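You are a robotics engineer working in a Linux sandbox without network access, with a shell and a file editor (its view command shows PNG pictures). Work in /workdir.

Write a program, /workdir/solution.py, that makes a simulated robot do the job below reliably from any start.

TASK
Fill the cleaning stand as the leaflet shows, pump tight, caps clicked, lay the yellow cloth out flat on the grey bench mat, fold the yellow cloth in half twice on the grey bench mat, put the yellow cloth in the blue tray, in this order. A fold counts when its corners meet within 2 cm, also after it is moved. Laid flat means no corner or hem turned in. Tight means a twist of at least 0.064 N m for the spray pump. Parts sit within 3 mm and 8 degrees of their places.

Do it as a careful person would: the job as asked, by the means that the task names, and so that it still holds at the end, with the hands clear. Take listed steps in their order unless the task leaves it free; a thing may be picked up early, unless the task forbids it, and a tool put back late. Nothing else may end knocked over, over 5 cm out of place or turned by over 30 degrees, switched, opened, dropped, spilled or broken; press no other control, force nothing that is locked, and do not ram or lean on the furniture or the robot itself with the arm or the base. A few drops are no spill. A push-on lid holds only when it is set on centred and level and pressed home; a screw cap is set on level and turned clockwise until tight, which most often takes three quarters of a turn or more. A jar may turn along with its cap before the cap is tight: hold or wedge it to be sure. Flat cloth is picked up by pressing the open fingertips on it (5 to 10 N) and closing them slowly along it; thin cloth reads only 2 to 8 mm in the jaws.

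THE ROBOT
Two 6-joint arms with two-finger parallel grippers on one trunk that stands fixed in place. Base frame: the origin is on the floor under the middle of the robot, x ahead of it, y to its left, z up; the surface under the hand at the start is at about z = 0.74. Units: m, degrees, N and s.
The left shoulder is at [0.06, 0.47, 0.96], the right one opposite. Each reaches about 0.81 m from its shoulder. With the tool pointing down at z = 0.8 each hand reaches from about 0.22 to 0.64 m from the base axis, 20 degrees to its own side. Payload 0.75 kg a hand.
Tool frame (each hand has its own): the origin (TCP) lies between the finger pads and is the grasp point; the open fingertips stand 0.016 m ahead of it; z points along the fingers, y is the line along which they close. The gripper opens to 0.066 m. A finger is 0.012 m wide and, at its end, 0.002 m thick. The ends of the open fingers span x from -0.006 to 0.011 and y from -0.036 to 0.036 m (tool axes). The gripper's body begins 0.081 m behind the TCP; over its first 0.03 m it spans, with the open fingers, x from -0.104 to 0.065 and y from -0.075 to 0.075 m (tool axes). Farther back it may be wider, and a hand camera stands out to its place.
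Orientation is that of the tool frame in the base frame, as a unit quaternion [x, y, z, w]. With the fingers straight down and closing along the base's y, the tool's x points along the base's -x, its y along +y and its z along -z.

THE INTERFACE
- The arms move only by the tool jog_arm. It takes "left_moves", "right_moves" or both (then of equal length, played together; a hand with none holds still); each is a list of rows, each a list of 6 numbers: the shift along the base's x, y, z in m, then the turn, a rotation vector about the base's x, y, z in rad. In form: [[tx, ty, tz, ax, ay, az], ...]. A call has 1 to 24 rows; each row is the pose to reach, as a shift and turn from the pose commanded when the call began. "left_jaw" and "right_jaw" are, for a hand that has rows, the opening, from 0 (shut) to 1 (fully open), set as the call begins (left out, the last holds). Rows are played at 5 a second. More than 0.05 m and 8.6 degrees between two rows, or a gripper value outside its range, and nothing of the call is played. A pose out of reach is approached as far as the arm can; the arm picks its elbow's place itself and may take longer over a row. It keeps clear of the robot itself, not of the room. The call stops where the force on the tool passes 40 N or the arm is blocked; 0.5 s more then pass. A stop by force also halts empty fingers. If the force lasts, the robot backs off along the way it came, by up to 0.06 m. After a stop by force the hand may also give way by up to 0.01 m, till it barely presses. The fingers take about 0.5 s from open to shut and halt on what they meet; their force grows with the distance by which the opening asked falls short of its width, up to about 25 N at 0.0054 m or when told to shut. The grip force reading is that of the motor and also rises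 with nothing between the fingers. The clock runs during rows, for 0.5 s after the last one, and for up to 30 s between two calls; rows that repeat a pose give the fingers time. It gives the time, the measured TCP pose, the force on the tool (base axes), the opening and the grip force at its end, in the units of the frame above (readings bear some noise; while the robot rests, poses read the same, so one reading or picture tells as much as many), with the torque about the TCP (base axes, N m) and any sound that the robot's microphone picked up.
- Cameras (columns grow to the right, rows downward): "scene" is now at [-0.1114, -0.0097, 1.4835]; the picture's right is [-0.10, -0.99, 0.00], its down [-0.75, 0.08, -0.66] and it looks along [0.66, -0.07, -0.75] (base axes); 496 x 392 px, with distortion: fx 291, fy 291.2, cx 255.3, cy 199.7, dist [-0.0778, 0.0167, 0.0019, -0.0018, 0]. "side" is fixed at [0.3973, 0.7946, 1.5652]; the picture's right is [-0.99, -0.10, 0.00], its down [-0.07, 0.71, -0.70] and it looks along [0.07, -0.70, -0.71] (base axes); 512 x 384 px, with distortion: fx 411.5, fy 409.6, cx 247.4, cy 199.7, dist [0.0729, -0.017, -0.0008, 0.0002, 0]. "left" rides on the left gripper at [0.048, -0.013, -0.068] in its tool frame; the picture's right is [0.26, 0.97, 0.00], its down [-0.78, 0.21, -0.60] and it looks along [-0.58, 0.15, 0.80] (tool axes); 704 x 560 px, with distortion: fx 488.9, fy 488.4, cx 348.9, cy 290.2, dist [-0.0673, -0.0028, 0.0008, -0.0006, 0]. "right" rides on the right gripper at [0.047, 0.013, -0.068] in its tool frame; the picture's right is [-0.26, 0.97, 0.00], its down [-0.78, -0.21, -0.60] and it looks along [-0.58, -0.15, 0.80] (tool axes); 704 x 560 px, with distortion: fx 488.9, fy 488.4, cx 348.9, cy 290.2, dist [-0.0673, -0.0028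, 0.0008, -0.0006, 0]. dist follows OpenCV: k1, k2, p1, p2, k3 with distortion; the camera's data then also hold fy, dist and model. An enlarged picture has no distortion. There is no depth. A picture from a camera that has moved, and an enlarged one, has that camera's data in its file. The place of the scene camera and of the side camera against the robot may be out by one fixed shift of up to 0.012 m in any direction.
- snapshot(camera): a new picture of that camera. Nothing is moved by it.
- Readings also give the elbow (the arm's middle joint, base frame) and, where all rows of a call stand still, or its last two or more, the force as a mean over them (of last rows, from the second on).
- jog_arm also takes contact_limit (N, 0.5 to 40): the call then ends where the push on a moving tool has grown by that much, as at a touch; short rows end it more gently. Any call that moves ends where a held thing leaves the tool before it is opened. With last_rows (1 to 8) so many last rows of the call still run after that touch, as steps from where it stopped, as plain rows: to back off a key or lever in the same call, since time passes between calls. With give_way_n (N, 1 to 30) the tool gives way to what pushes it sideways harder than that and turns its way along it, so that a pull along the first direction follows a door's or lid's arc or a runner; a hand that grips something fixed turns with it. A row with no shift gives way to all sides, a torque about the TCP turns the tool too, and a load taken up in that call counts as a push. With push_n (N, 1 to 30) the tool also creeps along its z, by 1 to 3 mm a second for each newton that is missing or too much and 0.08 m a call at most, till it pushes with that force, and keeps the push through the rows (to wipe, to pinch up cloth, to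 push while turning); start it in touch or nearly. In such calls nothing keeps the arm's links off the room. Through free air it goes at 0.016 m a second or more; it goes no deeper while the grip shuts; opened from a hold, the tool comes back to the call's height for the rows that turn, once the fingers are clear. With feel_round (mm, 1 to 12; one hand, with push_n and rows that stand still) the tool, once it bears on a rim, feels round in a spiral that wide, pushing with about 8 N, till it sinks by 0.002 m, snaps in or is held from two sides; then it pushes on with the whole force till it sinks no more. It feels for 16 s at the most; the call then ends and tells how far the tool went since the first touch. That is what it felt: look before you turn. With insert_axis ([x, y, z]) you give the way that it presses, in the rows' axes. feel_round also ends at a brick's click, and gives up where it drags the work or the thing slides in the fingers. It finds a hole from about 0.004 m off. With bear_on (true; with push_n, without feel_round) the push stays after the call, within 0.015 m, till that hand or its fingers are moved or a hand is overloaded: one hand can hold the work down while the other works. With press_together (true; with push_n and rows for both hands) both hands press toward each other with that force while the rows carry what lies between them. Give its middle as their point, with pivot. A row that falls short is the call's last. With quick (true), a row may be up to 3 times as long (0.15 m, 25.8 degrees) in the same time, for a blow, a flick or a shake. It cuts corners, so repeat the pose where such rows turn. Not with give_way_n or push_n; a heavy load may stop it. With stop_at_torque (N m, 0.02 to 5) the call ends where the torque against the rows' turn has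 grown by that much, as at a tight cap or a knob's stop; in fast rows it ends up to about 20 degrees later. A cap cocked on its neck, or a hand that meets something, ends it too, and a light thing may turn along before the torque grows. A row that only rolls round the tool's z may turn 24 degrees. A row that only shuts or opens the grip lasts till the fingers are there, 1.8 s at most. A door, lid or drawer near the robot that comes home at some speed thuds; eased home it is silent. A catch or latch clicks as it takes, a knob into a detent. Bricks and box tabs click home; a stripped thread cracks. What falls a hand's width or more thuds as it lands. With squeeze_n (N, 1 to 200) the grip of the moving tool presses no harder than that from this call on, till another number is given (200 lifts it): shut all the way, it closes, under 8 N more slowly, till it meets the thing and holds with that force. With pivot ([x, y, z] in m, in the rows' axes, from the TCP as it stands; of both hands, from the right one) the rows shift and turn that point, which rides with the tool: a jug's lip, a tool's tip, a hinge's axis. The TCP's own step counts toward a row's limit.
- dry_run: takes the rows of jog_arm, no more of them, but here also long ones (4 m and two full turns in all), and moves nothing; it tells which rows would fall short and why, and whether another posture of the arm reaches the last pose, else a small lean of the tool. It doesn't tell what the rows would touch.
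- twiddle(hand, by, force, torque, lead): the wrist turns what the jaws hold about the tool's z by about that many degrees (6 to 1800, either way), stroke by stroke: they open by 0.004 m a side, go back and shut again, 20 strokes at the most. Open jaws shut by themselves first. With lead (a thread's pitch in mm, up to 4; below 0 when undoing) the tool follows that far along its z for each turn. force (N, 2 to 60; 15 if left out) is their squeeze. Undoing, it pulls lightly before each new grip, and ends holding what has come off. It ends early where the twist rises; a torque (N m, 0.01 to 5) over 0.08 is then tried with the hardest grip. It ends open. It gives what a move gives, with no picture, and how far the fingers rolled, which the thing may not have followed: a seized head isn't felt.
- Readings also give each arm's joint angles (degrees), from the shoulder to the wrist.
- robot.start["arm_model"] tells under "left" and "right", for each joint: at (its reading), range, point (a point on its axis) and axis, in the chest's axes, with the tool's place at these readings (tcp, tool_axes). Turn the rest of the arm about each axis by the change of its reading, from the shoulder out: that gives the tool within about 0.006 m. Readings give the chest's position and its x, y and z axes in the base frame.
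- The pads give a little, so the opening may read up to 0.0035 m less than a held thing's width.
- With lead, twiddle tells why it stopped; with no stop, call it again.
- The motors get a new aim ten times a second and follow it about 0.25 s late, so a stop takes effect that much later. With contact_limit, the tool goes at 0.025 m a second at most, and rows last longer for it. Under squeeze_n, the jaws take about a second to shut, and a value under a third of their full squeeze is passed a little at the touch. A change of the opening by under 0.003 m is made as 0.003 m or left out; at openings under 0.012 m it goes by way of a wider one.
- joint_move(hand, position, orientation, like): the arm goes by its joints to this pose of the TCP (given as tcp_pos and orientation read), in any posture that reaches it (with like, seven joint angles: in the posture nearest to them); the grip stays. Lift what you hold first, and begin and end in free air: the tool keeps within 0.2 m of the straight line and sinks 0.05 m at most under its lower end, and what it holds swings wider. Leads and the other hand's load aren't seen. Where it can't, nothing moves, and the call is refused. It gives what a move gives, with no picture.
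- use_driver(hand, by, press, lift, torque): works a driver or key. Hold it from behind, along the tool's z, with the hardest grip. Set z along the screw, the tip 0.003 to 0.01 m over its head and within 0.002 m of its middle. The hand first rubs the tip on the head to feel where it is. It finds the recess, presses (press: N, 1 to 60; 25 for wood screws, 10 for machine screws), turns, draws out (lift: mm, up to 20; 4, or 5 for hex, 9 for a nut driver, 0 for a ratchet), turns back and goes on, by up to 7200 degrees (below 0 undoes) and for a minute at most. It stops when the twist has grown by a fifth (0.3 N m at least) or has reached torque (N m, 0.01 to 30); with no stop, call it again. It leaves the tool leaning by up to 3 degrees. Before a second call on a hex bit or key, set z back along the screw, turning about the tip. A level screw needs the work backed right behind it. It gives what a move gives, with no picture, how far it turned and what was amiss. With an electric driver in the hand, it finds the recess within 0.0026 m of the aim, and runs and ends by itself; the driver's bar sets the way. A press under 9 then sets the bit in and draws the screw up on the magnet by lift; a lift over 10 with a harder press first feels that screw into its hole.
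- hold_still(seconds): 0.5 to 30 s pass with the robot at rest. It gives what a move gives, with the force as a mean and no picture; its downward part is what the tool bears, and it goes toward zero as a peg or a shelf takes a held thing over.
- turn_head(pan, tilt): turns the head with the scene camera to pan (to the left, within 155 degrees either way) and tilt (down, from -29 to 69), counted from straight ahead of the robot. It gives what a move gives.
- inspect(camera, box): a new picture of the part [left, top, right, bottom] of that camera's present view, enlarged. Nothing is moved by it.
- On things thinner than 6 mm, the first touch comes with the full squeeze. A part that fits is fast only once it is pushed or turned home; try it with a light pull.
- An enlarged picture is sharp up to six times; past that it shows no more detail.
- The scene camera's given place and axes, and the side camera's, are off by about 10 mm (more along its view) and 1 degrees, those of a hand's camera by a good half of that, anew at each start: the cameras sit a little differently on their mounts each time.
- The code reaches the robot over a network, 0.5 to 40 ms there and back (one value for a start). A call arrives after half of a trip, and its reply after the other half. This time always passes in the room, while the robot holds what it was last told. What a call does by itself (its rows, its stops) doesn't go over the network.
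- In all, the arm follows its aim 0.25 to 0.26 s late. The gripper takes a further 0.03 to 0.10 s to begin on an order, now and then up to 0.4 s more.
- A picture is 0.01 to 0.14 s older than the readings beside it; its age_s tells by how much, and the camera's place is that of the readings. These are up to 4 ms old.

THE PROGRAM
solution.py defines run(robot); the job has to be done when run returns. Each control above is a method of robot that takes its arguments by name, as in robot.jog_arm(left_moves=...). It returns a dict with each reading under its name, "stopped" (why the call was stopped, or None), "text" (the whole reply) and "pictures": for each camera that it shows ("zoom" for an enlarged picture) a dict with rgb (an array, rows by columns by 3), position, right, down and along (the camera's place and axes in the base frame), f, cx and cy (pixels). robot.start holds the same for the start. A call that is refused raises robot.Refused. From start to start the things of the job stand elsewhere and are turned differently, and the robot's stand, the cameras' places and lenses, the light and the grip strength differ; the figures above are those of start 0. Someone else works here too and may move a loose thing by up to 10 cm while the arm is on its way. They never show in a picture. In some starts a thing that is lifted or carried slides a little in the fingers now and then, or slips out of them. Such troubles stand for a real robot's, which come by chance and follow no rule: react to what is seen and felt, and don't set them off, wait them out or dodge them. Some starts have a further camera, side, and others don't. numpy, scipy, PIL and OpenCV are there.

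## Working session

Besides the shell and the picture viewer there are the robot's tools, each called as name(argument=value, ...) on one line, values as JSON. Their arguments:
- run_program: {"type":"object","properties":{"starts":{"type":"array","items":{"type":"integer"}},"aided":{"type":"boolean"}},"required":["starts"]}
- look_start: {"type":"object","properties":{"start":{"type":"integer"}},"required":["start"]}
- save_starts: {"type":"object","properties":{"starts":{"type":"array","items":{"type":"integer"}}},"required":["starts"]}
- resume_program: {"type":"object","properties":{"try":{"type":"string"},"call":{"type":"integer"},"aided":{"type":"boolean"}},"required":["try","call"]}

Start 0 reads:
t: 0.0
left_tcp_pos: [0.3071, 0.1773, 1.0709]
left_orientation: [0.0, 1.0, 0.004, -0.003]
left_contact_force: [-0.8, 0.2, 0.4]
left_wrist_torque: [-0.04, 0.0, 0.0]
left_grip_width: 0.066
left_grasp_force: 0.0
left_joint angles: [49.9, 5.0, 0.0, 81.7, 0.0, 93.8, 49.8]
left_elbow: [0.115, 0.4052, 1.2541]
right_tcp_pos: [0.341, -0.0954, 1.0173]
right_orientation: [0.0, 1.0, -0.006, -0.003]
right_contact_force: [-1.1, -1.2, -0.8]
right_wrist_torque: [0.08, -0.04, 0.02]
right_grip_width: 0.066
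right_grasp_force: 0.0
right_joint angles: [53.1, 22.9, 0.0, 66.4, -0.1, 91.6, 53.1]
right_elbow: [0.1631, -0.3331, 1.2129]
chest position: [-0.0, -0.0001, 0.9599]
chest axes: [[1.0, 0.0, 0.0], [0.0, 1.0, 0.0], [0.0, 0.0, 1.0]]
head pan, tilt: [-5.8, 48.7]
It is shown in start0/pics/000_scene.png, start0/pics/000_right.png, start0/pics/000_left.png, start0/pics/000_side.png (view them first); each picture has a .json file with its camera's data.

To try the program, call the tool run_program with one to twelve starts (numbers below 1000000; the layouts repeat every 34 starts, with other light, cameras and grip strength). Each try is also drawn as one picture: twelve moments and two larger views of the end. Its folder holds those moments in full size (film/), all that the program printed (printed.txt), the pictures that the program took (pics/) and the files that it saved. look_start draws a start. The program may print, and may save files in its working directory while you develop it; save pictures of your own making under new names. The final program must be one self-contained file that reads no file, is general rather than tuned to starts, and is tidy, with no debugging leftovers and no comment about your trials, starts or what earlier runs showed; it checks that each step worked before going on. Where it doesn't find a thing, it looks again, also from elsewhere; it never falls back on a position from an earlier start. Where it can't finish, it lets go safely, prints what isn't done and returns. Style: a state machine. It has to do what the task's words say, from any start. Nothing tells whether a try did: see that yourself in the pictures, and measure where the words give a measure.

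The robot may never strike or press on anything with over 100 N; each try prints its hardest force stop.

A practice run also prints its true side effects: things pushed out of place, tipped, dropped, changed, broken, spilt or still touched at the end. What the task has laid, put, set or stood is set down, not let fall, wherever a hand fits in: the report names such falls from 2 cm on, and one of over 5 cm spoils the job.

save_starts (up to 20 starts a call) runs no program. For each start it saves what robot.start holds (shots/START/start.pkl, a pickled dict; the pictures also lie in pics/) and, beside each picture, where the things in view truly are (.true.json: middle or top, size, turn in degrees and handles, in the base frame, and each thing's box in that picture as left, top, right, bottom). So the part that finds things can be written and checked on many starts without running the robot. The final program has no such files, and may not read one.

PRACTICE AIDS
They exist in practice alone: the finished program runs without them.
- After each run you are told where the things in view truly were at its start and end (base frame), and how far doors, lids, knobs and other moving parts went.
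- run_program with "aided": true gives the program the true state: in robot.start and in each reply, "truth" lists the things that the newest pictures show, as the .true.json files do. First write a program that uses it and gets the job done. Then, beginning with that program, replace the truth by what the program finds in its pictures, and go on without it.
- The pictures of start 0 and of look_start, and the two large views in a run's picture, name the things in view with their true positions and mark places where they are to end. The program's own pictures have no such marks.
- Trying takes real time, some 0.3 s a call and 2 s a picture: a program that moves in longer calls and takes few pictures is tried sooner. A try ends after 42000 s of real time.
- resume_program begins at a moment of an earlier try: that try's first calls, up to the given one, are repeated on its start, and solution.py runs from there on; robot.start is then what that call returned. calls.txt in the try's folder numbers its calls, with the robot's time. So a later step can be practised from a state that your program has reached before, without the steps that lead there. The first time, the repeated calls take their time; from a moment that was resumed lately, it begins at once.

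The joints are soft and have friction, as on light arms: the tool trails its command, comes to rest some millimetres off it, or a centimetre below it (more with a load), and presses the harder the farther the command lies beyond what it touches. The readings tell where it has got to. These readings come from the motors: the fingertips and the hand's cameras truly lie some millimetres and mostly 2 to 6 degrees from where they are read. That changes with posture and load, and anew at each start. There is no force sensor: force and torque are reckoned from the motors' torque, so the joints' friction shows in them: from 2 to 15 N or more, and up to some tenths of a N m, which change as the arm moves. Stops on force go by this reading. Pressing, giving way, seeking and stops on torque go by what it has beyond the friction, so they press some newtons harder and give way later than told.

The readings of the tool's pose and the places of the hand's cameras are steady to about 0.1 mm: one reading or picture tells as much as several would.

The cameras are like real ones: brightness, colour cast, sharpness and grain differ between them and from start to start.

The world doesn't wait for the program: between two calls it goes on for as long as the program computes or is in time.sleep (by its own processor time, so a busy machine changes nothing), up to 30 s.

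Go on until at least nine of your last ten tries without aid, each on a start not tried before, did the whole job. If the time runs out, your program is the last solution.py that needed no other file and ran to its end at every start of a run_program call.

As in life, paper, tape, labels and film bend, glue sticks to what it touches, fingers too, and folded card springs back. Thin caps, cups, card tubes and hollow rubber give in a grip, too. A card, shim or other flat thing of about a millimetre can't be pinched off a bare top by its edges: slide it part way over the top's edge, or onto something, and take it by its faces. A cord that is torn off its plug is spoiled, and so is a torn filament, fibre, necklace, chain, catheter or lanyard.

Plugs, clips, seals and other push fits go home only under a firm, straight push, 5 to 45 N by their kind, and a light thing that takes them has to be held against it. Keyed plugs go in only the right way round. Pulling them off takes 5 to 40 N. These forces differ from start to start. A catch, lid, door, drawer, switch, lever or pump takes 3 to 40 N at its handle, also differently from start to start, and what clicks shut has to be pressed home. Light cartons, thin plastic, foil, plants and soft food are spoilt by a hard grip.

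```bash
cd /workdir; ls -laR . | head -50; cat start0/pics/*.json; nproc; free -g; python3 -V; pip list 2>/dev/null
```

```text
.:
total 16
drwxr-xr-x  4 agent agent 4096 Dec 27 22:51 .
drwxr-xr-x 22 root  root  4096 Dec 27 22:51 ..
drwxr-xr-x  2 agent agent 4096 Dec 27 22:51 pics
drwxr-xr-x  3 agent agent 4096 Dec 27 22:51 start0

./pics:
total 8
drwxr-xr-x 2 agent agent 4096 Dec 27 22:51 .
drwxr-xr-x 4 agent agent 4096 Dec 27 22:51 ..

./start0:
total 12
drwxr-xr-x 3 agent agent 4096 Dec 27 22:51 .
drwxr-xr-x 4 agent agent 4096 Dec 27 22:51 ..
drwxr-xr-x 2 agent agent 4096 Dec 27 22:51 pics

./start0/pics:
total 1652
drwxr-xr-x 2 agent agent   4096 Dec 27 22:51 .
drwxr-xr-x 3 agent agent   4096 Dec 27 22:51 ..
-rw-r--r-- 1 agent agent    276 Jan  1  1970 000_left.json
-rw-r--r-- 1 agent agent 574427 Jan  1  1970 000_left.png
-rw-r--r-- 1 agent agent    280 Jan  1  1970 000_right.json
-rw-r--r-- 1 agent agent 492080 Jan  1  1970 000_right.png
-rw-r--r-- 1 agent agent    280 Jan  1  1970 000_scene.json
-rw-r--r-- 1 agent agent 310667 Jan  1  1970 000_scene.png
-rw-r--r-- 1 agent agent    277 Jan  1  1970 000_side.json
-rw-r--r-- 1 agent agent 280831 Jan  1  1970 000_side.png
{"position": [0.2598, 0.165, 1.1398], "right": [-0.2558, 0.9667, 0.0096], "down": [0.7793, 0.2004, 0.5939], "along": [0.5721, 0.1593, -0.8046], "f": 488.9, "cx": 348.9, "cy": 290.2, "fy": 488.4, "dist": [-0.0673, -0.0028, 0.0008, -0.0006, 0], "model": "radial", "age_s": 0.05}{"position": [0.2942, -0.0814, 1.0859], "right": [0.2552, 0.9668, -0.0144], "down": [0.7806, -0.1973, 0.593], "along": [0.5704, -0.1626, -0.8051], "f": 488.9, "cx": 348.9, "cy": 290.2, "fy": 488.4, "dist": [-0.0673, -0.0028, 0.0008, -0.0006, 0], "model": "radial", "age_s": 0.043}{"position": [-0.1114, -0.0097, 1.4835], "right":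 [-0.1013, -0.9949, 0.0], "down": [-0.7475, 0.0761, -0.6598], "along": [0.6565, -0.0668, -0.7514], "f": 291.0, "cx": 255.3, "cy": 199.7, "fy": 291.2, "dist": [-0.0778, 0.0167, 0.0019, -0.0018, 0], "model": "radial", "age_s": 0.033}{"position": [0.3973, 0.7946, 1.5652], "right": [-0.9949, -0.1006, 0.0], "down": [-0.0716, 0.7082, -0.7024], "along": [0.0706, -0.6988, -0.7118], "f": 411.5, "cx": 247.4, "cy": 199.7, "fy": 409.6, "dist": [0.0729, -0.017, -0.0008, 0.0002, 0], "model": "radial", "age_s": 0.038}2
               total        used        free      shared  buff/cache   available
Mem:               3           0           3           0           0           3
Swap:              0           0           0
Python 3.13.15
```

View /workdir/start0/pics/000_scene.png

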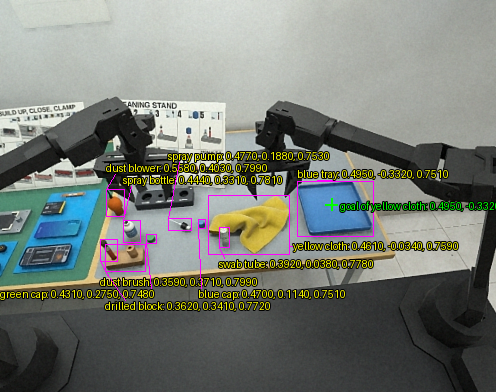

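View /workdir/start0/pics/000_right.png

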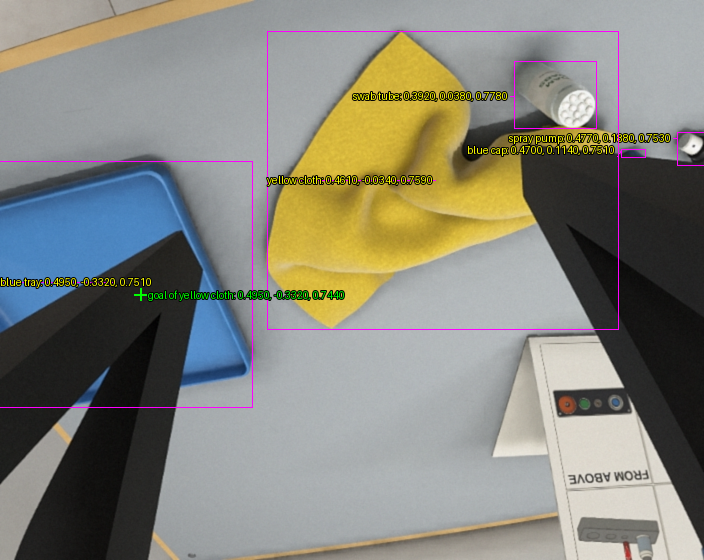

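View /workdir/start0/pics/000_left.png

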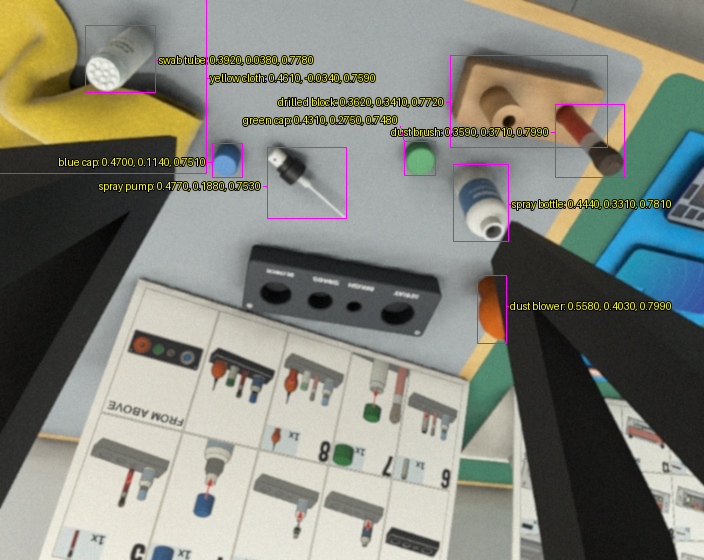

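View /workdir/start0/pics/000_side.png

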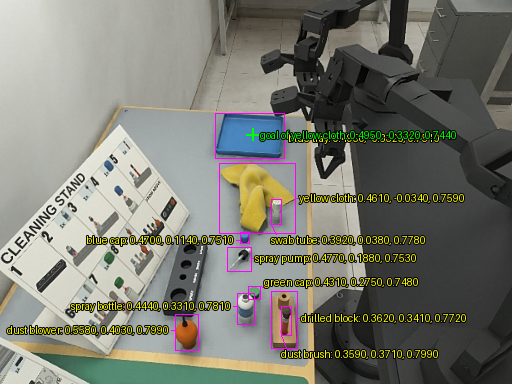

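save_starts(starts=[0,1,2,3,4,5,6,7,8,9,10,11,12,13,14,15,16,17,18,19])

```text
shots/0: start.pkl, pics/000_scene.true.json, pics/000_right.true.json, pics/000_left.true.json, pics/000_side.true.json
shots/1: start.pkl, pics/000_scene.true.json, pics/000_right.true.json, pics/000_left.true.json, pics/000_side.true.json
shots/2: start.pkl, pics/000_scene.true.json, pics/000_right.true.json, pics/000_left.true.json, pics/000_side.true.json
shots/3: start.pkl, pics/000_scene.true.json, pics/000_right.true.json, pics/000_left.true.json, pics/000_side.true.json
shots/4: start.pkl, pics/000_scene.true.json, pics/000_right.true.json, pics/000_left.true.json, pics/000_side.true.json
shots/5: start.pkl, pics/000_scene.true.json, pics/000_right.true.json, pics/000_left.true.json, pics/000_side.true.json
shots/6: start.pkl, pics/000_scene.true.json, pics/000_right.true.json, pics/000_left.true.json, pics/000_side.true.json
shots/7: start.pkl, pics/000_scene.true.json, pics/000_right.true.json, pics/000_left.true.json, pics/000_side.true.json
shots/8: start.pkl, pics/000_scene.true.json, pics/000_right.true.json, pics/000_left.true.json, pics/000_side.true.json
shots/9: start.pkl, pics/000_scene.true.json, pics/000_right.true.json, pics/000_left.true.json, pics/000_side.true.json
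shots/10: start.pkl, pics/000_scene.true.json, pics/000_right.true.json, pics/000_left.true.json, pics/000_side.true.json
shots/11: start.pkl, pics/000_scene.true.json, pics/000_right.true.json, pics/000_left.true.json, pics/000_side.true.json
shots/12: start.pkl, pics/000_scene.true.json, pics/000_right.true.json, pics/000_left.true.json, pics/000_side.true.json
shots/13: start.pkl, pics/000_scene.true.json, pics/000_right.true.json, pics/000_left.true.json, pics/000_side.true.json
shots/14: start.pkl, pics/000_scene.true.json, pics/000_right.true.json, pics/000_left.true.json, pics/000_side.true.json
shots/15: start.pkl, pics/000_scene.true.json, pics/000_right.true.json, pics/000_left.true.json, pics/000_side.true.json
shots/16: start.pkl, pics/000_scene.true.json, pics/000_right.true.json, pics/000_left.true.json, pics/000_side.true.json
shots/17: start.pkl, pics/000_scene.true.json, pics/000_right.true.json, pics/000_left.true.json, pics/000_side.true.json
shots/18: start.pkl, pics/000_scene.true.json, pics/000_right.true.json, pics/000_left.true.json, pics/000_side.true.json
shots/19: start.pkl, pics/000_scene.true.json, pics/000_right.true.json, pics/000_left.true.json, pics/000_side.true.json
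```

```bash
cd /workdir; ls -R shots | head -40; python3 -c "
import numpy, scipy, cv2, PIL; print(numpy.__version__, scipy.__version__, cv2.__version__, PIL.__version__)
import importlib
for m in ['matplotlib','sklearn','skimage','torch','numba','mujoco']:
    try: importlib.import_module(m); print(m,'ok')
    except Exception as e: print(m,'no')
"; which gcc g++ cc clang
```

```text
shots:
0
1
10
11
12
13
14
15
16
17
18
19
2
3
4
5
6
7
8
9

shots/0:
pics
start.pkl

shots/0/pics:
000_left.json
000_left.png
000_left.true.json
000_right.json
000_right.png
000_right.true.json
000_scene.json
000_scene.png
000_scene.true.json
000_side.json
000_side.png
000_side.true.json

2.3.5 1.16.1 4.12.0 12.3.0
matplotlib no
sklearn no
skimage no
torch no
numba no
mujoco okwhich: no gcc in (/usr/local/sbin:/usr/local/bin:/usr/sbin:/usr/bin:/sbin:/bin)
which: no g++ in (/usr/local/sbin:/usr/local/bin:/usr/sbin:/usr/bin:/sbin:/bin)
which: no cc in (/usr/local/sbin:/usr/local/bin:/usr/sbin:/usr/bin:/sbin:/bin)
which: no clang in (/usr/local/sbin:/usr/local/bin:/usr/sbin:/usr/bin:/sbin:/bin)
```

```bash
cd /workdir; cat shots/0/pics/000_scene.true.json; echo; cat shots/0/pics/000_left.true.json; echo; python3 -c "
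import pickle
s=pickle.load(open('shots/0/start.pkl','rb'))
for k,v in s.items():
    if k=='pictures':
        for c,p in v.items(): print(c,{a:(b if a!='rgb' else b.shape) for a,b in p.items()})
    else: print(k,':',v)
"
```

```text
{"time_s": 0.0, "things": [{"name": "spray bottle", "centre": [0.444, 0.331, 0.781], "size": [0.034, 0.034, 0.082], "yaw": 1.0, "tilt": 0, "foot_top_z": [0.74, 0.822], "box": [123, 220, 140, 242]}, {"name": "swab tube", "centre": [0.392, 0.038, 0.778], "size": [0.024, 0.024, 0.076], "yaw": 1.0, "tilt": 0, "foot_top_z": [0.74, 0.815], "box": [219, 227, 229, 247]}, {"name": "dust blower", "centre": [0.558, 0.403, 0.799], "size": [0.045, 0.045, 0.118], "yaw": -60.0, "tilt": 0, "foot_top_z": [0.74, 0.858], "box": [106, 189, 124, 216]}, {"name": "dust brush", "centre": [0.359, 0.371, 0.799], "size": [0.017, 0.016, 0.11], "yaw": -86.0, "tilt": 0, "foot_top_z": [0.744, 0.854], "box": [100, 239, 117, 261]}, {"name": "spray pump", "centre": [0.477, 0.188, 0.753], "size": [0.022, 0.022, 0.088], "yaw": -121.0, "tilt": 94, "foot_top_z": [0.739, 0.767], "box": [168, 218, 191, 230]}, {"name": "blue cap", "centre": [0.47, 0.114, 0.751], "size": [0.022, 0.022, 0.022], "yaw": -141.0, "tilt": 0, "foot_top_z": [0.74, 0.761], "box": [198, 219, 205, 228]}, {"name": "green cap", "centre": [0.431, 0.275, 0.748], "size": [0.026, 0.026, 0.016], "yaw": 163.0, "tilt": 0, "foot_top_z": [0.74, 0.756], "box": [146, 234, 156, 243]}, {"name": "yellow cloth", "centre": [0.461, -0.034, 0.759], "corners": [[0.574, -0.146, 0.743], [0.476, 0.077, 0.754], [0.344, -0.047, 0.743], [0.479, -0.175, 0.758]], "top_z": 0.796, "own_corners": [[0.426, 0.045, 0.743], [0.494, -0.033, 0.743], [0.574, -0.146, 0.743], [0.344, -0.047, 0.743]], "lies_open": 0.35, "box": [208, 195, 289, 254]},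 {"name": "grey bench mat", "top": [0.645, -0.02, 0.74], "size": [0.88, 0.68], "yaw": -90.0}, {"name": "care tray", "top": [0.495, -0.332, 0.744], "size": [0.204, 0.204], "yaw": -90.0}, {"name": "drilled block", "centre": [0.362, 0.341, 0.772], "size": [0.11, 0.048, 0.064], "yaw": -86.0, "tilt": 0, "foot_top_z": [0.74, 0.804], "box": [105, 244, 145, 271]}, {"name": "blue tray", "centre": [0.495, -0.332, 0.751], "size": [0.21, 0.21, 0.022], "yaw": -90.0, "tilt": 0, "foot_top_z": [0.74, 0.762], "box": [297, 181, 373, 236]}]}
{"time_s": 0.0, "things": [{"name": "spray bottle", "centre": [0.444, 0.331, 0.781], "size": [0.034, 0.034, 0.082], "yaw": 1.0, "tilt": 0, "foot_top_z": [0.74, 0.822], "box": [453, 164, 508, 241]}, {"name": "swab tube", "centre": [0.392, 0.038, 0.778], "size": [0.024, 0.024, 0.076], "yaw": 1.0, "tilt": 0, "foot_top_z": [0.74, 0.815], "box": [85, 25, 155, 92]}, {"name": "dust blower", "centre": [0.558, 0.403, 0.799], "size": [0.045, 0.045, 0.118], "yaw": -60.0, "tilt": 0, "foot_top_z": [0.74, 0.858], "box": [477, 275, 506, 343]}, {"name": "dust brush", "centre": [0.359, 0.371, 0.799], "size": [0.017, 0.016, 0.11], "yaw": -86.0, "tilt": 0, "foot_top_z": [0.744, 0.854], "box": [555, 104, 624, 177]}, {"name": "spray pump", "centre": [0.477, 0.188, 0.753], "size": [0.022, 0.022, 0.088], "yaw": -121.0, "tilt": 94, "foot_top_z": [0.739, 0.767], "box": [267, 147, 346, 218]}, {"name": "blue cap", "centre": [0.47, 0.114, 0.751], "size": [0.022, 0.022, 0.022], "yaw": -141.0, "tilt": 0, "foot_top_z": [0.74, 0.761], "box": [212, 143, 242, 177]}, {"name": "green cap", "centre": [0.431, 0.275, 0.748], "size": [0.026, 0.026, 0.016], "yaw": 163.0, "tilt": 0, "foot_top_z": [0.74, 0.756], "box": [404, 141, 435, 175]}, {"name": "yellow cloth", "centre": [0.461, -0.034, 0.759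], "corners": [[0.574, -0.146, 0.743], [0.476, 0.077, 0.754], [0.344, -0.047, 0.743], [0.479, -0.175, 0.758]], "top_z": 0.796, "own_corners": [[0.426, 0.045, 0.743], [0.494, -0.033, 0.743], [0.574, -0.146, 0.743], [0.344, -0.047, 0.743]], "lies_open": 0.35, "box": [-25, -13, 206, 173]}, {"name": "grey bench mat", "top": [0.645, -0.02, 0.74], "size": [0.88, 0.68], "yaw": -90.0}, {"name": "care tray", "top": [0.495, -0.332, 0.744], "size": [0.204, 0.204], "yaw": -90.0}, {"name": "drilled block", "centre": [0.362, 0.341, 0.772], "size": [0.11, 0.048, 0.064], "yaw": -86.0, "tilt": 0, "foot_top_z": [0.74, 0.804], "box": [450, 55, 607, 147]}, {"name": "blue tray", "centre": [0.495, -0.332, 0.751], "size": [0.21, 0.21, 0.022], "yaw": -90.0, "tilt": 0, "foot_top_z": [0.74, 0.762]}]}
stopped : None
text : t: 0.0
left_tcp_pos: [0.3071, 0.1773, 1.0709]
left_orientation: [0.0, 1.0, 0.004, -0.003]
left_contact_force: [-0.8, 0.2, 0.4]
left_wrist_torque: [-0.04, 0.0, 0.0]
left_grip_width: 0.066
left_grasp_force: 0.0
left_joint angles: [49.9, 5.0, 0.0, 81.7, 0.0, 93.8, 49.8]
left_elbow: [0.115, 0.4052, 1.2541]
right_tcp_pos: [0.341, -0.0954, 1.0173]
right_orientation: [0.0, 1.0, -0.006, -0.003]
right_contact_force: [-1.1, -1.2, -0.8]
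right_wrist_torque: [0.08, -0.04, 0.02]
right_grip_width: 0.066
right_grasp_force: 0.0
right_joint angles: [53.1, 22.9, 0.0, 66.4, -0.1, 91.6, 53.1]
right_elbow: [0.1631, -0.3331, 1.2129]
chest position: [-0.0, -0.0001, 0.9599]
chest axes: [[1.0, 0.0, 0.0], [0.0, 1.0, 0.0], [0.0, 0.0, 1.0]]
head pan, tilt: [-5.8, 48.7]
t : 0.0
left_tcp_pos : [0.3071, 0.1773, 1.0709]
left_orientation : [0.0, 1.0, 0.004, -0.003]
left_contact_force : [-0.8, 0.2, 0.4]
left_wrist_torque : [-0.04, 0.0, 0.0]
left_grip_width : 0.066
left_grasp_force : 0.0
left_joint angles : [49.9, 5.0, 0.0, 81.7, 0.0, 93.8, 49.8]
left_elbow : [0.115, 0.4052, 1.2541]
right_tcp_pos : [0.341, -0.0954, 1.0173]
right_orientation : [0.0, 1.0, -0.006, -0.003]
right_contact_force : [-1.1, -1.2, -0.8]
right_wrist_torque : [0.08, -0.04, 0.02]
right_grip_width : 0.066
right_grasp_force : 0.0
right_joint angles : [53.1, 22.9, 0.0, 66.4, -0.1, 91.6, 53.1]
right_elbow : [0.1631, -0.3331, 1.2129]
chest position : [-0.0, -0.0001, 0.9599]
chest axes : [[1.0, 0.0, 0.0], [0.0, 1.0, 0.0], [0.0, 0.0, 1.0]]
head pan, tilt : [-5.8, 48.7]
scene {'position': array([-0.1114, -0.0097,  1.4835]), 'right': array([-0.1013, -0.9949,  0.    ]), 'down': array([-0.7475,  0.0761, -0.6598]), 'along': array([ 0.6565, -0.0668, -0.7514]), 'f': 291.0, 'cx': 255.3, 'cy': 199.7, 'fy': 291.2, 'dist': array([-0.0778,  0.0167,  0.0019, -0.0018,  0.    ]), 'model': 'radial', 'age_s': 0.033, 'rgb': (392, 496, 3)}
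right {'position': array([ 0.2942, -0.0814,  1.0859]), 'right': array([ 0.2552,  0.9668, -0.0144]), 'down': array([ 0.7806, -0.1973,  0.593 ]), 'along': array([ 0.5704, -0.1626, -0.8051]), 'f': 488.9, 'cx': 348.9, 'cy': 290.2, 'fy': 488.4, 'dist': array([-0.0673, -0.0028,  0.0008, -0.0006,  0.    ]), 'model': 'radial', 'age_s': 0.043, 'rgb': (560, 704, 3)}
left {'position': array([0.2598, 0.165 , 1.1398]), 'right': array([-0.2558,  0.9667,  0.0096]), 'down': array([0.7793, 0.2004, 0.5939]), 'along': array([ 0.5721,  0.1593, -0.8046]), 'f': 488.9, 'cx': 348.9, 'cy': 290.2, 'fy': 488.4, 'dist': array([-0.0673, -0.0028,  0.0008, -0.0006,  0.    ]), 'model': 'radial', 'age_s': 0.05, 'rgb': (560, 704, 3)}
side {'position': array([0.3973, 0.7946, 1.5652]), 'right': array([-0.9949, -0.1006,  0.    ]), 'down': array([-0.0716,  0.7082, -0.7024]), 'along': array([ 0.0706, -0.6988, -0.7118]), 'f': 411.5, 'cx': 247.4, 'cy': 199.7, 'fy': 409.6, 'dist': array([ 0.0729, -0.017 , -0.0008,  0.0002,  0.    ]), 'model': 'radial', 'age_s': 0.038, 'rgb': (384, 512, 3)}
arm_model : {'left': {'at': [49.87, 5.02, 0.0, 81.73, -0.02, 93.84, 49.8], 'range': [[-175.0, 175.0], [-104.0, 70.0], [0.0, 0.0], [2.0, 178.0], [-175.0, 175.0], [-105.0, 126.0], [-175.0, 175.0]], 'point': [[0.06, 0.47, -0.0481], [0.06, 0.47, 0.0], [0.06, 0.47, 0.0], [0.1151, 0.4046, 0.2936], [0.2438, 0.2519, 0.305], [0.3082, 0.1756, 0.3107], [0.3075, 0.1764, 0.2059]], 'axis': [[0.0, 0.0, -1.0], [0.7646, 0.6445, 0.0], [0.0, 0.0, 0.0], [0.7646, 0.6445, 0.0], [-0.6435, 0.7634, -0.0568], [0.7646, 0.6445, 0.0004], [0.0063, -0.008, 0.9999]], 'slides': [False, False, False, False, False, False, False], 'tcp': [0.307, 0.1772, 0.1109], 'tool_axes': [[-1.0, 0.0004, 0.0055], [0.0005, 1.0, 0.008], [-0.0055, 0.008, -1.0]]}, 'right': {'at':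 [53.14, 22.86, 0.0, 66.42, -0.05, 91.58, 53.08], 'range': [[-175.0, 175.0], [-104.0, 70.0], [0.0, 0.0], [2.0, 178.0], [-175.0, 175.0], [-105.0, 126.0], [-175.0, 175.0]], 'point': [[0.06, -0.47, -0.048], [0.06, -0.47, 0.0], [0.06, -0.47, 0.0], [0.1628, -0.3328, 0.2533], [0.2828, -0.1728, 0.2558], [0.3428, -0.0928, 0.2571], [0.3419, -0.0941, 0.1523]], 'axis': [[0.0, 0.0, 1.0], [-0.8001, 0.5999, 0.0], [0.0, 0.0, 0.0], [-0.8001, 0.5999, 0.0], [0.5998, 0.8, 0.0125], [-0.8001, 0.5999, -0.0009], [-0.0083, -0.0125, -0.9999]], 'slides': [False, False, False, False, False, False, False], 'tcp': [0.3412, -0.0953, 0.0573], 'tool_axes': [[-1.0, -0.0002, 0.0075], [-0.0003, 0.9999, -0.0125], [-0.0075, -0.0125, -0.9999]]}}
```

```bash
cd /workdir; mkdir -p dev out; cat > dev/mont.py <<'E'
import sys, cv2, numpy as np
def mont(ims, cols, w=None, labels=None):
    if w is None: w=ims[0].shape[1]
    h=int(max(i.shape[0]*w/i.shape[1] for i in ims))
    rows=(len(ims)+cols-1)//cols
    M=np.zeros((rows*h,cols*w,3),np.uint8)
    for k,i in enumerate(ims):
        hh=int(i.shape[0]*w/i.shape[1])
        j=cv2.resize(i,(w,hh),interpolation=cv2.INTER_AREA if w<i.shape[1] else cv2.INTER_CUBIC)
        if labels: cv2.putText(j,str(labels[k]),(4,16),0,0.5,(0,0,255),1,cv2.LINE_AA)
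        M[k//cols*h:k//cols*h+hh,k%cols*w:k%cols*w+w]=j
    return M
if __name__=='__main__':
    out=sys.argv[1]; cols=int(sys.argv[2]); w=int(sys.argv[3]); fs=sys.argv[4:]
    cv2.imwrite(out,mont([cv2.imread(f) for f in fs],cols,w,[f[-26:-4] for f in fs]))
E
python3 - <<'E'
import sys; sys.path.insert(0,'dev')
from mont import *
ims=[cv2.imread(f'shots/{i}/pics/000_scene.png')[60:320] for i in range(20)]
cv2.imwrite('out/m.png',mont(ims,4,496,list(range(20))))
E
```

```text
(no output)
```

View /workdir/out/m.png

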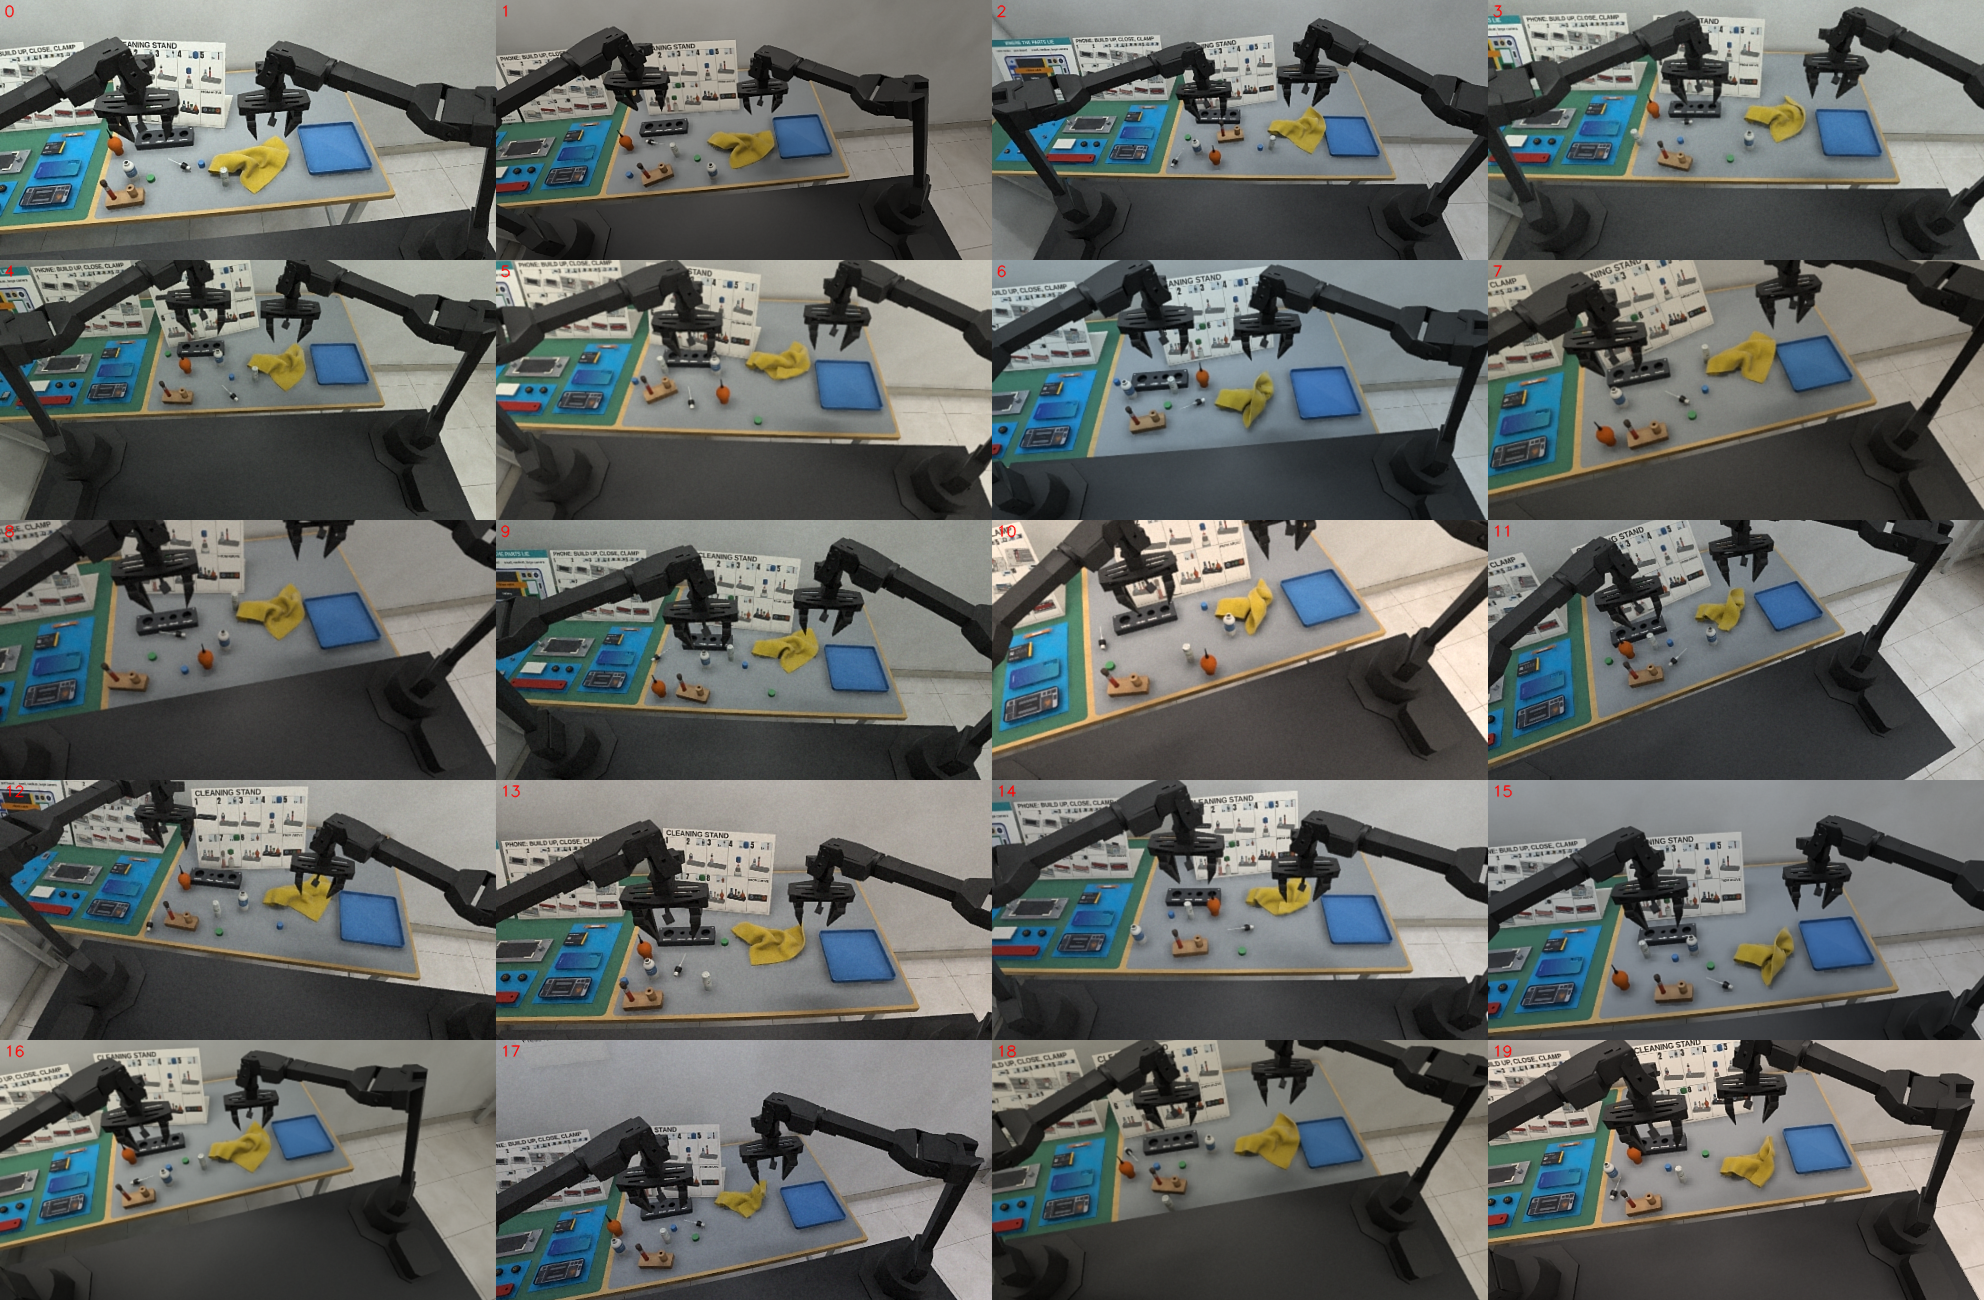

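save_starts(starts=[20,21,22,23,24,25,26,27,28,29,30,31,32,33,34,35])

```text
shots/20: start.pkl, pics/000_scene.true.json, pics/000_right.true.json, pics/000_left.true.json, pics/000_side.true.json
shots/21: start.pkl, pics/000_scene.true.json, pics/000_right.true.json, pics/000_left.true.json, pics/000_side.true.json
shots/22: start.pkl, pics/000_scene.true.json, pics/000_right.true.json, pics/000_left.true.json, pics/000_side.true.json
shots/23: start.pkl, pics/000_scene.true.json, pics/000_right.true.json, pics/000_left.true.json, pics/000_side.true.json
shots/24: start.pkl, pics/000_scene.true.json, pics/000_right.true.json, pics/000_left.true.json, pics/000_side.true.json
shots/25: start.pkl, pics/000_scene.true.json, pics/000_right.true.json, pics/000_left.true.json, pics/000_side.true.json
shots/26: start.pkl, pics/000_scene.true.json, pics/000_right.true.json, pics/000_left.true.json, pics/000_side.true.json
shots/27: start.pkl, pics/000_scene.true.json, pics/000_right.true.json, pics/000_left.true.json, pics/000_side.true.json
shots/28: start.pkl, pics/000_scene.true.json, pics/000_right.true.json, pics/000_left.true.json, pics/000_side.true.json
shots/29: start.pkl, pics/000_scene.true.json, pics/000_right.true.json, pics/000_left.true.json, pics/000_side.true.json
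shots/30: start.pkl, pics/000_scene.true.json, pics/000_right.true.json, pics/000_left.true.json, pics/000_side.true.json
shots/31: start.pkl, pics/000_scene.true.json, pics/000_right.true.json, pics/000_left.true.json, pics/000_side.true.json
shots/32: start.pkl, pics/000_scene.true.json, pics/000_right.true.json, pics/000_left.true.json, pics/000_side.true.json
shots/33: start.pkl, pics/000_scene.true.json, pics/000_right.true.json, pics/000_left.true.json, pics/000_side.true.json
shots/34: start.pkl, pics/000_scene.true.json, pics/000_right.true.json, pics/000_left.true.json, pics/000_side.true.json
shots/35: start.pkl, pics/000_scene.true.json, pics/000_right.true.json, pics/000_left.true.json, pics/000_side.true.json
```

```bash
cd /workdir; cat > dev/tab.py <<'E'
import json,glob,pickle
def truth(s):
    T={}
    for f in sorted(glob.glob(f'/workdir/shots/{s}/pics/*.true.json')):
        for t in json.load(open(f))['things']:
            T.setdefault(t['name'],t)
    return T
if __name__=='__main__':
  names=set()
  for s in range(36):
    T=truth(s); names|=set(T)
    def c(n):
        if n not in T: return '    --      '
        p=T[n].get('centre',T[n].get('top')); return '%.2f,%5.2f'%(p[0],p[1])
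    print(s,' | '.join(c(n) for n in ['spray bottle','swab tube','dust blower','dust brush','spray pump','blue cap','green cap','yellow cloth','blue tray','grey bench mat']),T['grey bench mat']['yaw'],T['grey bench mat']['top'][2],T['spray pump']['yaw'] if 'spray pump' in T else None,T['yellow cloth']['lies_open'])
  print(names)
E
python3 dev/tab.py
cat > solution.py <<'E'
import numpy as np, cv2
def run(robot):
    r=robot.jog_arm(left_moves=[[-0.01*i,0.025*i,0,0,0,0] for i in range(1,11)],right_moves=[[0,-0.025*i,0,0,0,0] for i in range(1,11)])
    print(r['text']); print(r.keys(), r['pictures'].keys())
    r=robot.snapshot(camera='scene')
    print(r['text'])
    for b in ([100,90,240,200],[100,100,170,155],[160,100,230,155],[100,135,170,190],[160,135,230,190],[120,175,200,225],[95,205,215,280]):
        r=robot.inspect(camera='scene',box=b)
        print(r['text'], {k:(v if k!='rgb' else v.shape) for k,v in r['pictures']['zoom'].items()})
    print([m for m in dir(robot) if not m.startswith('_')])
E
```

```text
0 0.44, 0.33 | 0.39, 0.04 | 0.56, 0.40 | 0.36, 0.37 | 0.48, 0.19 | 0.47, 0.11 | 0.43, 0.28 | 0.46,-0.03 | 0.49,-0.33 | 0.65,-0.02 -90.0 0.74 -121.0 0.35
1 0.30, 0.08 | 0.40, 0.23 | 0.46, 0.43 | 0.30, 0.32 | 0.47, 0.32 | 0.33, 0.40 | 0.38, 0.15 | 0.43,-0.02 | 0.45,-0.28 | 0.59, 0.03 -90.0 0.74 69.0 0.33
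2 0.36, 0.21 | 0.38,-0.09 | 0.31, 0.13 | 0.43, 0.11 | 0.33, 0.29 | 0.38,-0.04 | 0.43, 0.27 | 0.48,-0.21 | 0.45,-0.43 | 0.59,-0.12 -90.0 0.74 158.0 0.37
3 0.38,-0.01 | 0.39, 0.38 | 0.52, 0.35 | 0.32, 0.27 | 0.48, 0.24 | 0.40, 0.23 | 0.33, 0.05 | 0.52,-0.12 | 0.45,-0.38 | 0.59,-0.07 -90.0 0.74 -81.0 0.32
4 0.47, 0.11 | 0.38,-0.03 | 0.44, 0.24 | 0.31, 0.29 | 0.32, 0.07 | 0.39, 0.06 | 0.53, 0.34 | 0.45,-0.13 | 0.45,-0.38 | 0.59,-0.07 -90.0 0.74 -139.0 0.37Traceback (most recent call last):
  File "/workdir/dev/tab.py", line 15, in <module>
    print(s,' | '.join(c(n) for n in ['spray bottle','swab tube','dust blower','dust brush','spray pump','blue cap','green cap','yellow cloth','blue tray','grey bench mat']),T['grey bench mat']['yaw'],T['grey bench mat']['top'][2],T['spray pump']['yaw'] if 'spray pump' in T else None,T['yellow cloth']['lies_open'])
                                                                                                                                                                              ~^^^^^^^^^^^^^^^^^^
KeyError: 'grey bench mat'
```

run_program(starts=[0], aided=true)

```text
start 0: the program ran to its end; ended at 3 s after 9 calls; force stops 0; side effects: none; picture: runs/003_start0/film.png
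truly, at the start (base frame, m): spray bottle middle [0.444, 0.331, 0.781], turned 1.0 degrees; swab tube middle [0.392, 0.038, 0.778], turned 1.0 degrees; dust blower middle [0.558, 0.403, 0.799], turned -60.0 degrees; dust brush middle [0.359, 0.371, 0.799], turned -86.0 degrees; spray pump middle [0.477, 0.188, 0.753], turned -121.0 degrees; blue cap middle [0.47, 0.114, 0.751], turned -141.0 degrees; green cap middle [0.431, 0.275, 0.748], turned 163.0 degrees; yellow cloth middle [0.461, -0.034, 0.759], its own corners [[0.426, 0.045, 0.743], [0.494, -0.033, 0.743], [0.574, -0.146, 0.743], [0.344, -0.047, 0.743]], 35% lying open; grey bench mat top [0.645, -0.02, 0.74], turned -90.0 degrees; care tray top [0.495, -0.332, 0.744], turned -90.0 degrees; drilled block middle [0.362, 0.341, 0.772], turned -86.0 degrees; blue tray middle [0.495, -0.332, 0.751], turned -90.0 degrees
truly, at the end (base frame, m): spray bottle middle [0.444, 0.331, 0.781], turned 1.0 degrees; swab tube middle [0.392, 0.038, 0.778], turned 1.0 degrees; dust blower middle [0.558, 0.403, 0.799], turned -60.0 degrees; dust brush middle [0.359, 0.371, 0.799], turned -86.0 degrees; spray pump middle [0.477, 0.188, 0.753], turned -121.0 degrees; blue cap middle [0.47, 0.114, 0.751], turned -141.0 degrees; green cap middle [0.431, 0.275, 0.748], turned 163.0 degrees; yellow cloth middle [0.461, -0.034, 0.759], its own corners [[0.426, 0.045, 0.743], [0.494, -0.033, 0.743], [0.574, -0.146, 0.743], [0.344, -0.047, 0.743]], 35% lying open; grey bench mat top [0.645, -0.02, 0.74], turned -90.0 degrees; care tray top [0.495, -0.332, 0.744], turned -90.0 degrees; blue tray middle [0.495, -0.332, 0.751], turned -90.0 degrees; drilled block middle [0.362, 0.341, 0.772], turned -86.0 degrees; phone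 frame middle [0.395, 0.595, 0.756], turned -90.0 degrees
'right_orientation', 'right_contact_force', 'right_wrist_torque', 'right_grip_width', 'right_grasp_force', 'right_joint angles', 'right_elbow', "left joints allow a turn about the tool's z of", "right joints allow a turn about the tool's z of", 'chest position', 'chest axes', 'head pan, tilt', 'truth', 'pictures']) dict_keys([])
taken
3.41 times; it has an f, cx and cy of its own {'position': array([-0.1115, -0.0097,  1.4835]), 'right': array([-0.1013, -0.9949,  0.    ]), 'down': array([-0.7475,  0.0761, -0.6598]), 'along': array([ 0.6565, -0.0668, -0.7514]), 'f': 992.3, 'cx': 547.1, 'cy': 386.8, 'age_s': 0.047, 'rgb': (388, 496, 3)}
6.71 times; it has an f, cx and cy of its own {'position': array([-0.1115, -0.0097,  1.4835]), 'right': array([-0.1013, -0.9949,  0.    ]), 'down': array([-0.7475,  0.0761, -0.6598]), 'along': array([ 0.6565, -0.0668, -0.7514]), 'f': 1953.8, 'cx': 1072.8, 'cy': 690.8, 'age_s': 0.034, 'rgb': (388, 496, 3)}
6.83 times; it has an f, cx and cy of its own {'position': array([-0.1115, -0.0097,  1.4835]), 'right': array([-0.1013, -0.9949,  0.    ]), 'down': array([-0.7475,  0.0761, -0.6598]), 'along': array([ 0.6565, -0.0668, -0.7514]), 'f': 1987.7, 'cx': 665.5, 'cy': 693.6, 'age_s': 0.044, 'rgb': (388, 496, 3)}
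6.78 times; it has an f, cx and cy of its own {'position': array([-0.1115, -0.0097,  1.4835]), 'right': array([-0.1013, -0.9949,  0.    ]), 'down': array([-0.7475,  0.0761, -0.6598]), 'along': array([ 0.6565, -0.0668, -0.7514]), 'f': 1971.7, 'cx': 1077.0, 'cy': 452.2, 'age_s': 0.031, 'rgb': (388, 496, 3)}
6.95 times; it has an f, cx and cy of its own {'position': array([-0.1115, -0.0097,  1.4835]), 'right': array([-0.1013, -0.9949,  0.    ]), 'down': array([-0.7475,  0.0761, -0.6598]), 'along': array([ 0.6565, -0.0668, -0.7514]), 'f': 2022.9, 'cx': 670.7, 'cy': 455.1, 'age_s': 0.051, 'rgb': (388, 496, 3)}
6.06 times; it has an f, cx and cy of its own {'position': array([-0.1115, -0.0097,  1.4835]), 'right': array([-0.1013, -0.9949,  0.    ]), 'down': array([-0.7475,  0.0761, -0.6598]), 'along': array([ 0.6565, -0.0668, -0.7514]), 'f': 1762.2, 'cx': 831.7, 'cy': 192.7, 'age_s': 0.027, 'rgb': (388, 496, 3)}
4.00 times; it has an f, cx and cy of its own {'position': array([-0.1115, -0.0097,  1.4835]), 'right': array([-0.1013, -0.9949,  0.    ]), 'down': array([-0.7475,  0.0761, -0.6598]), 'along': array([ 0.6565, -0.0668, -0.7514]), 'f': 1165.0, 'cx': 657.5, 'cy': 19.1, 'age_s': 0.047, 'rgb': (388, 496, 3)}
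['Refused', 'start']
```

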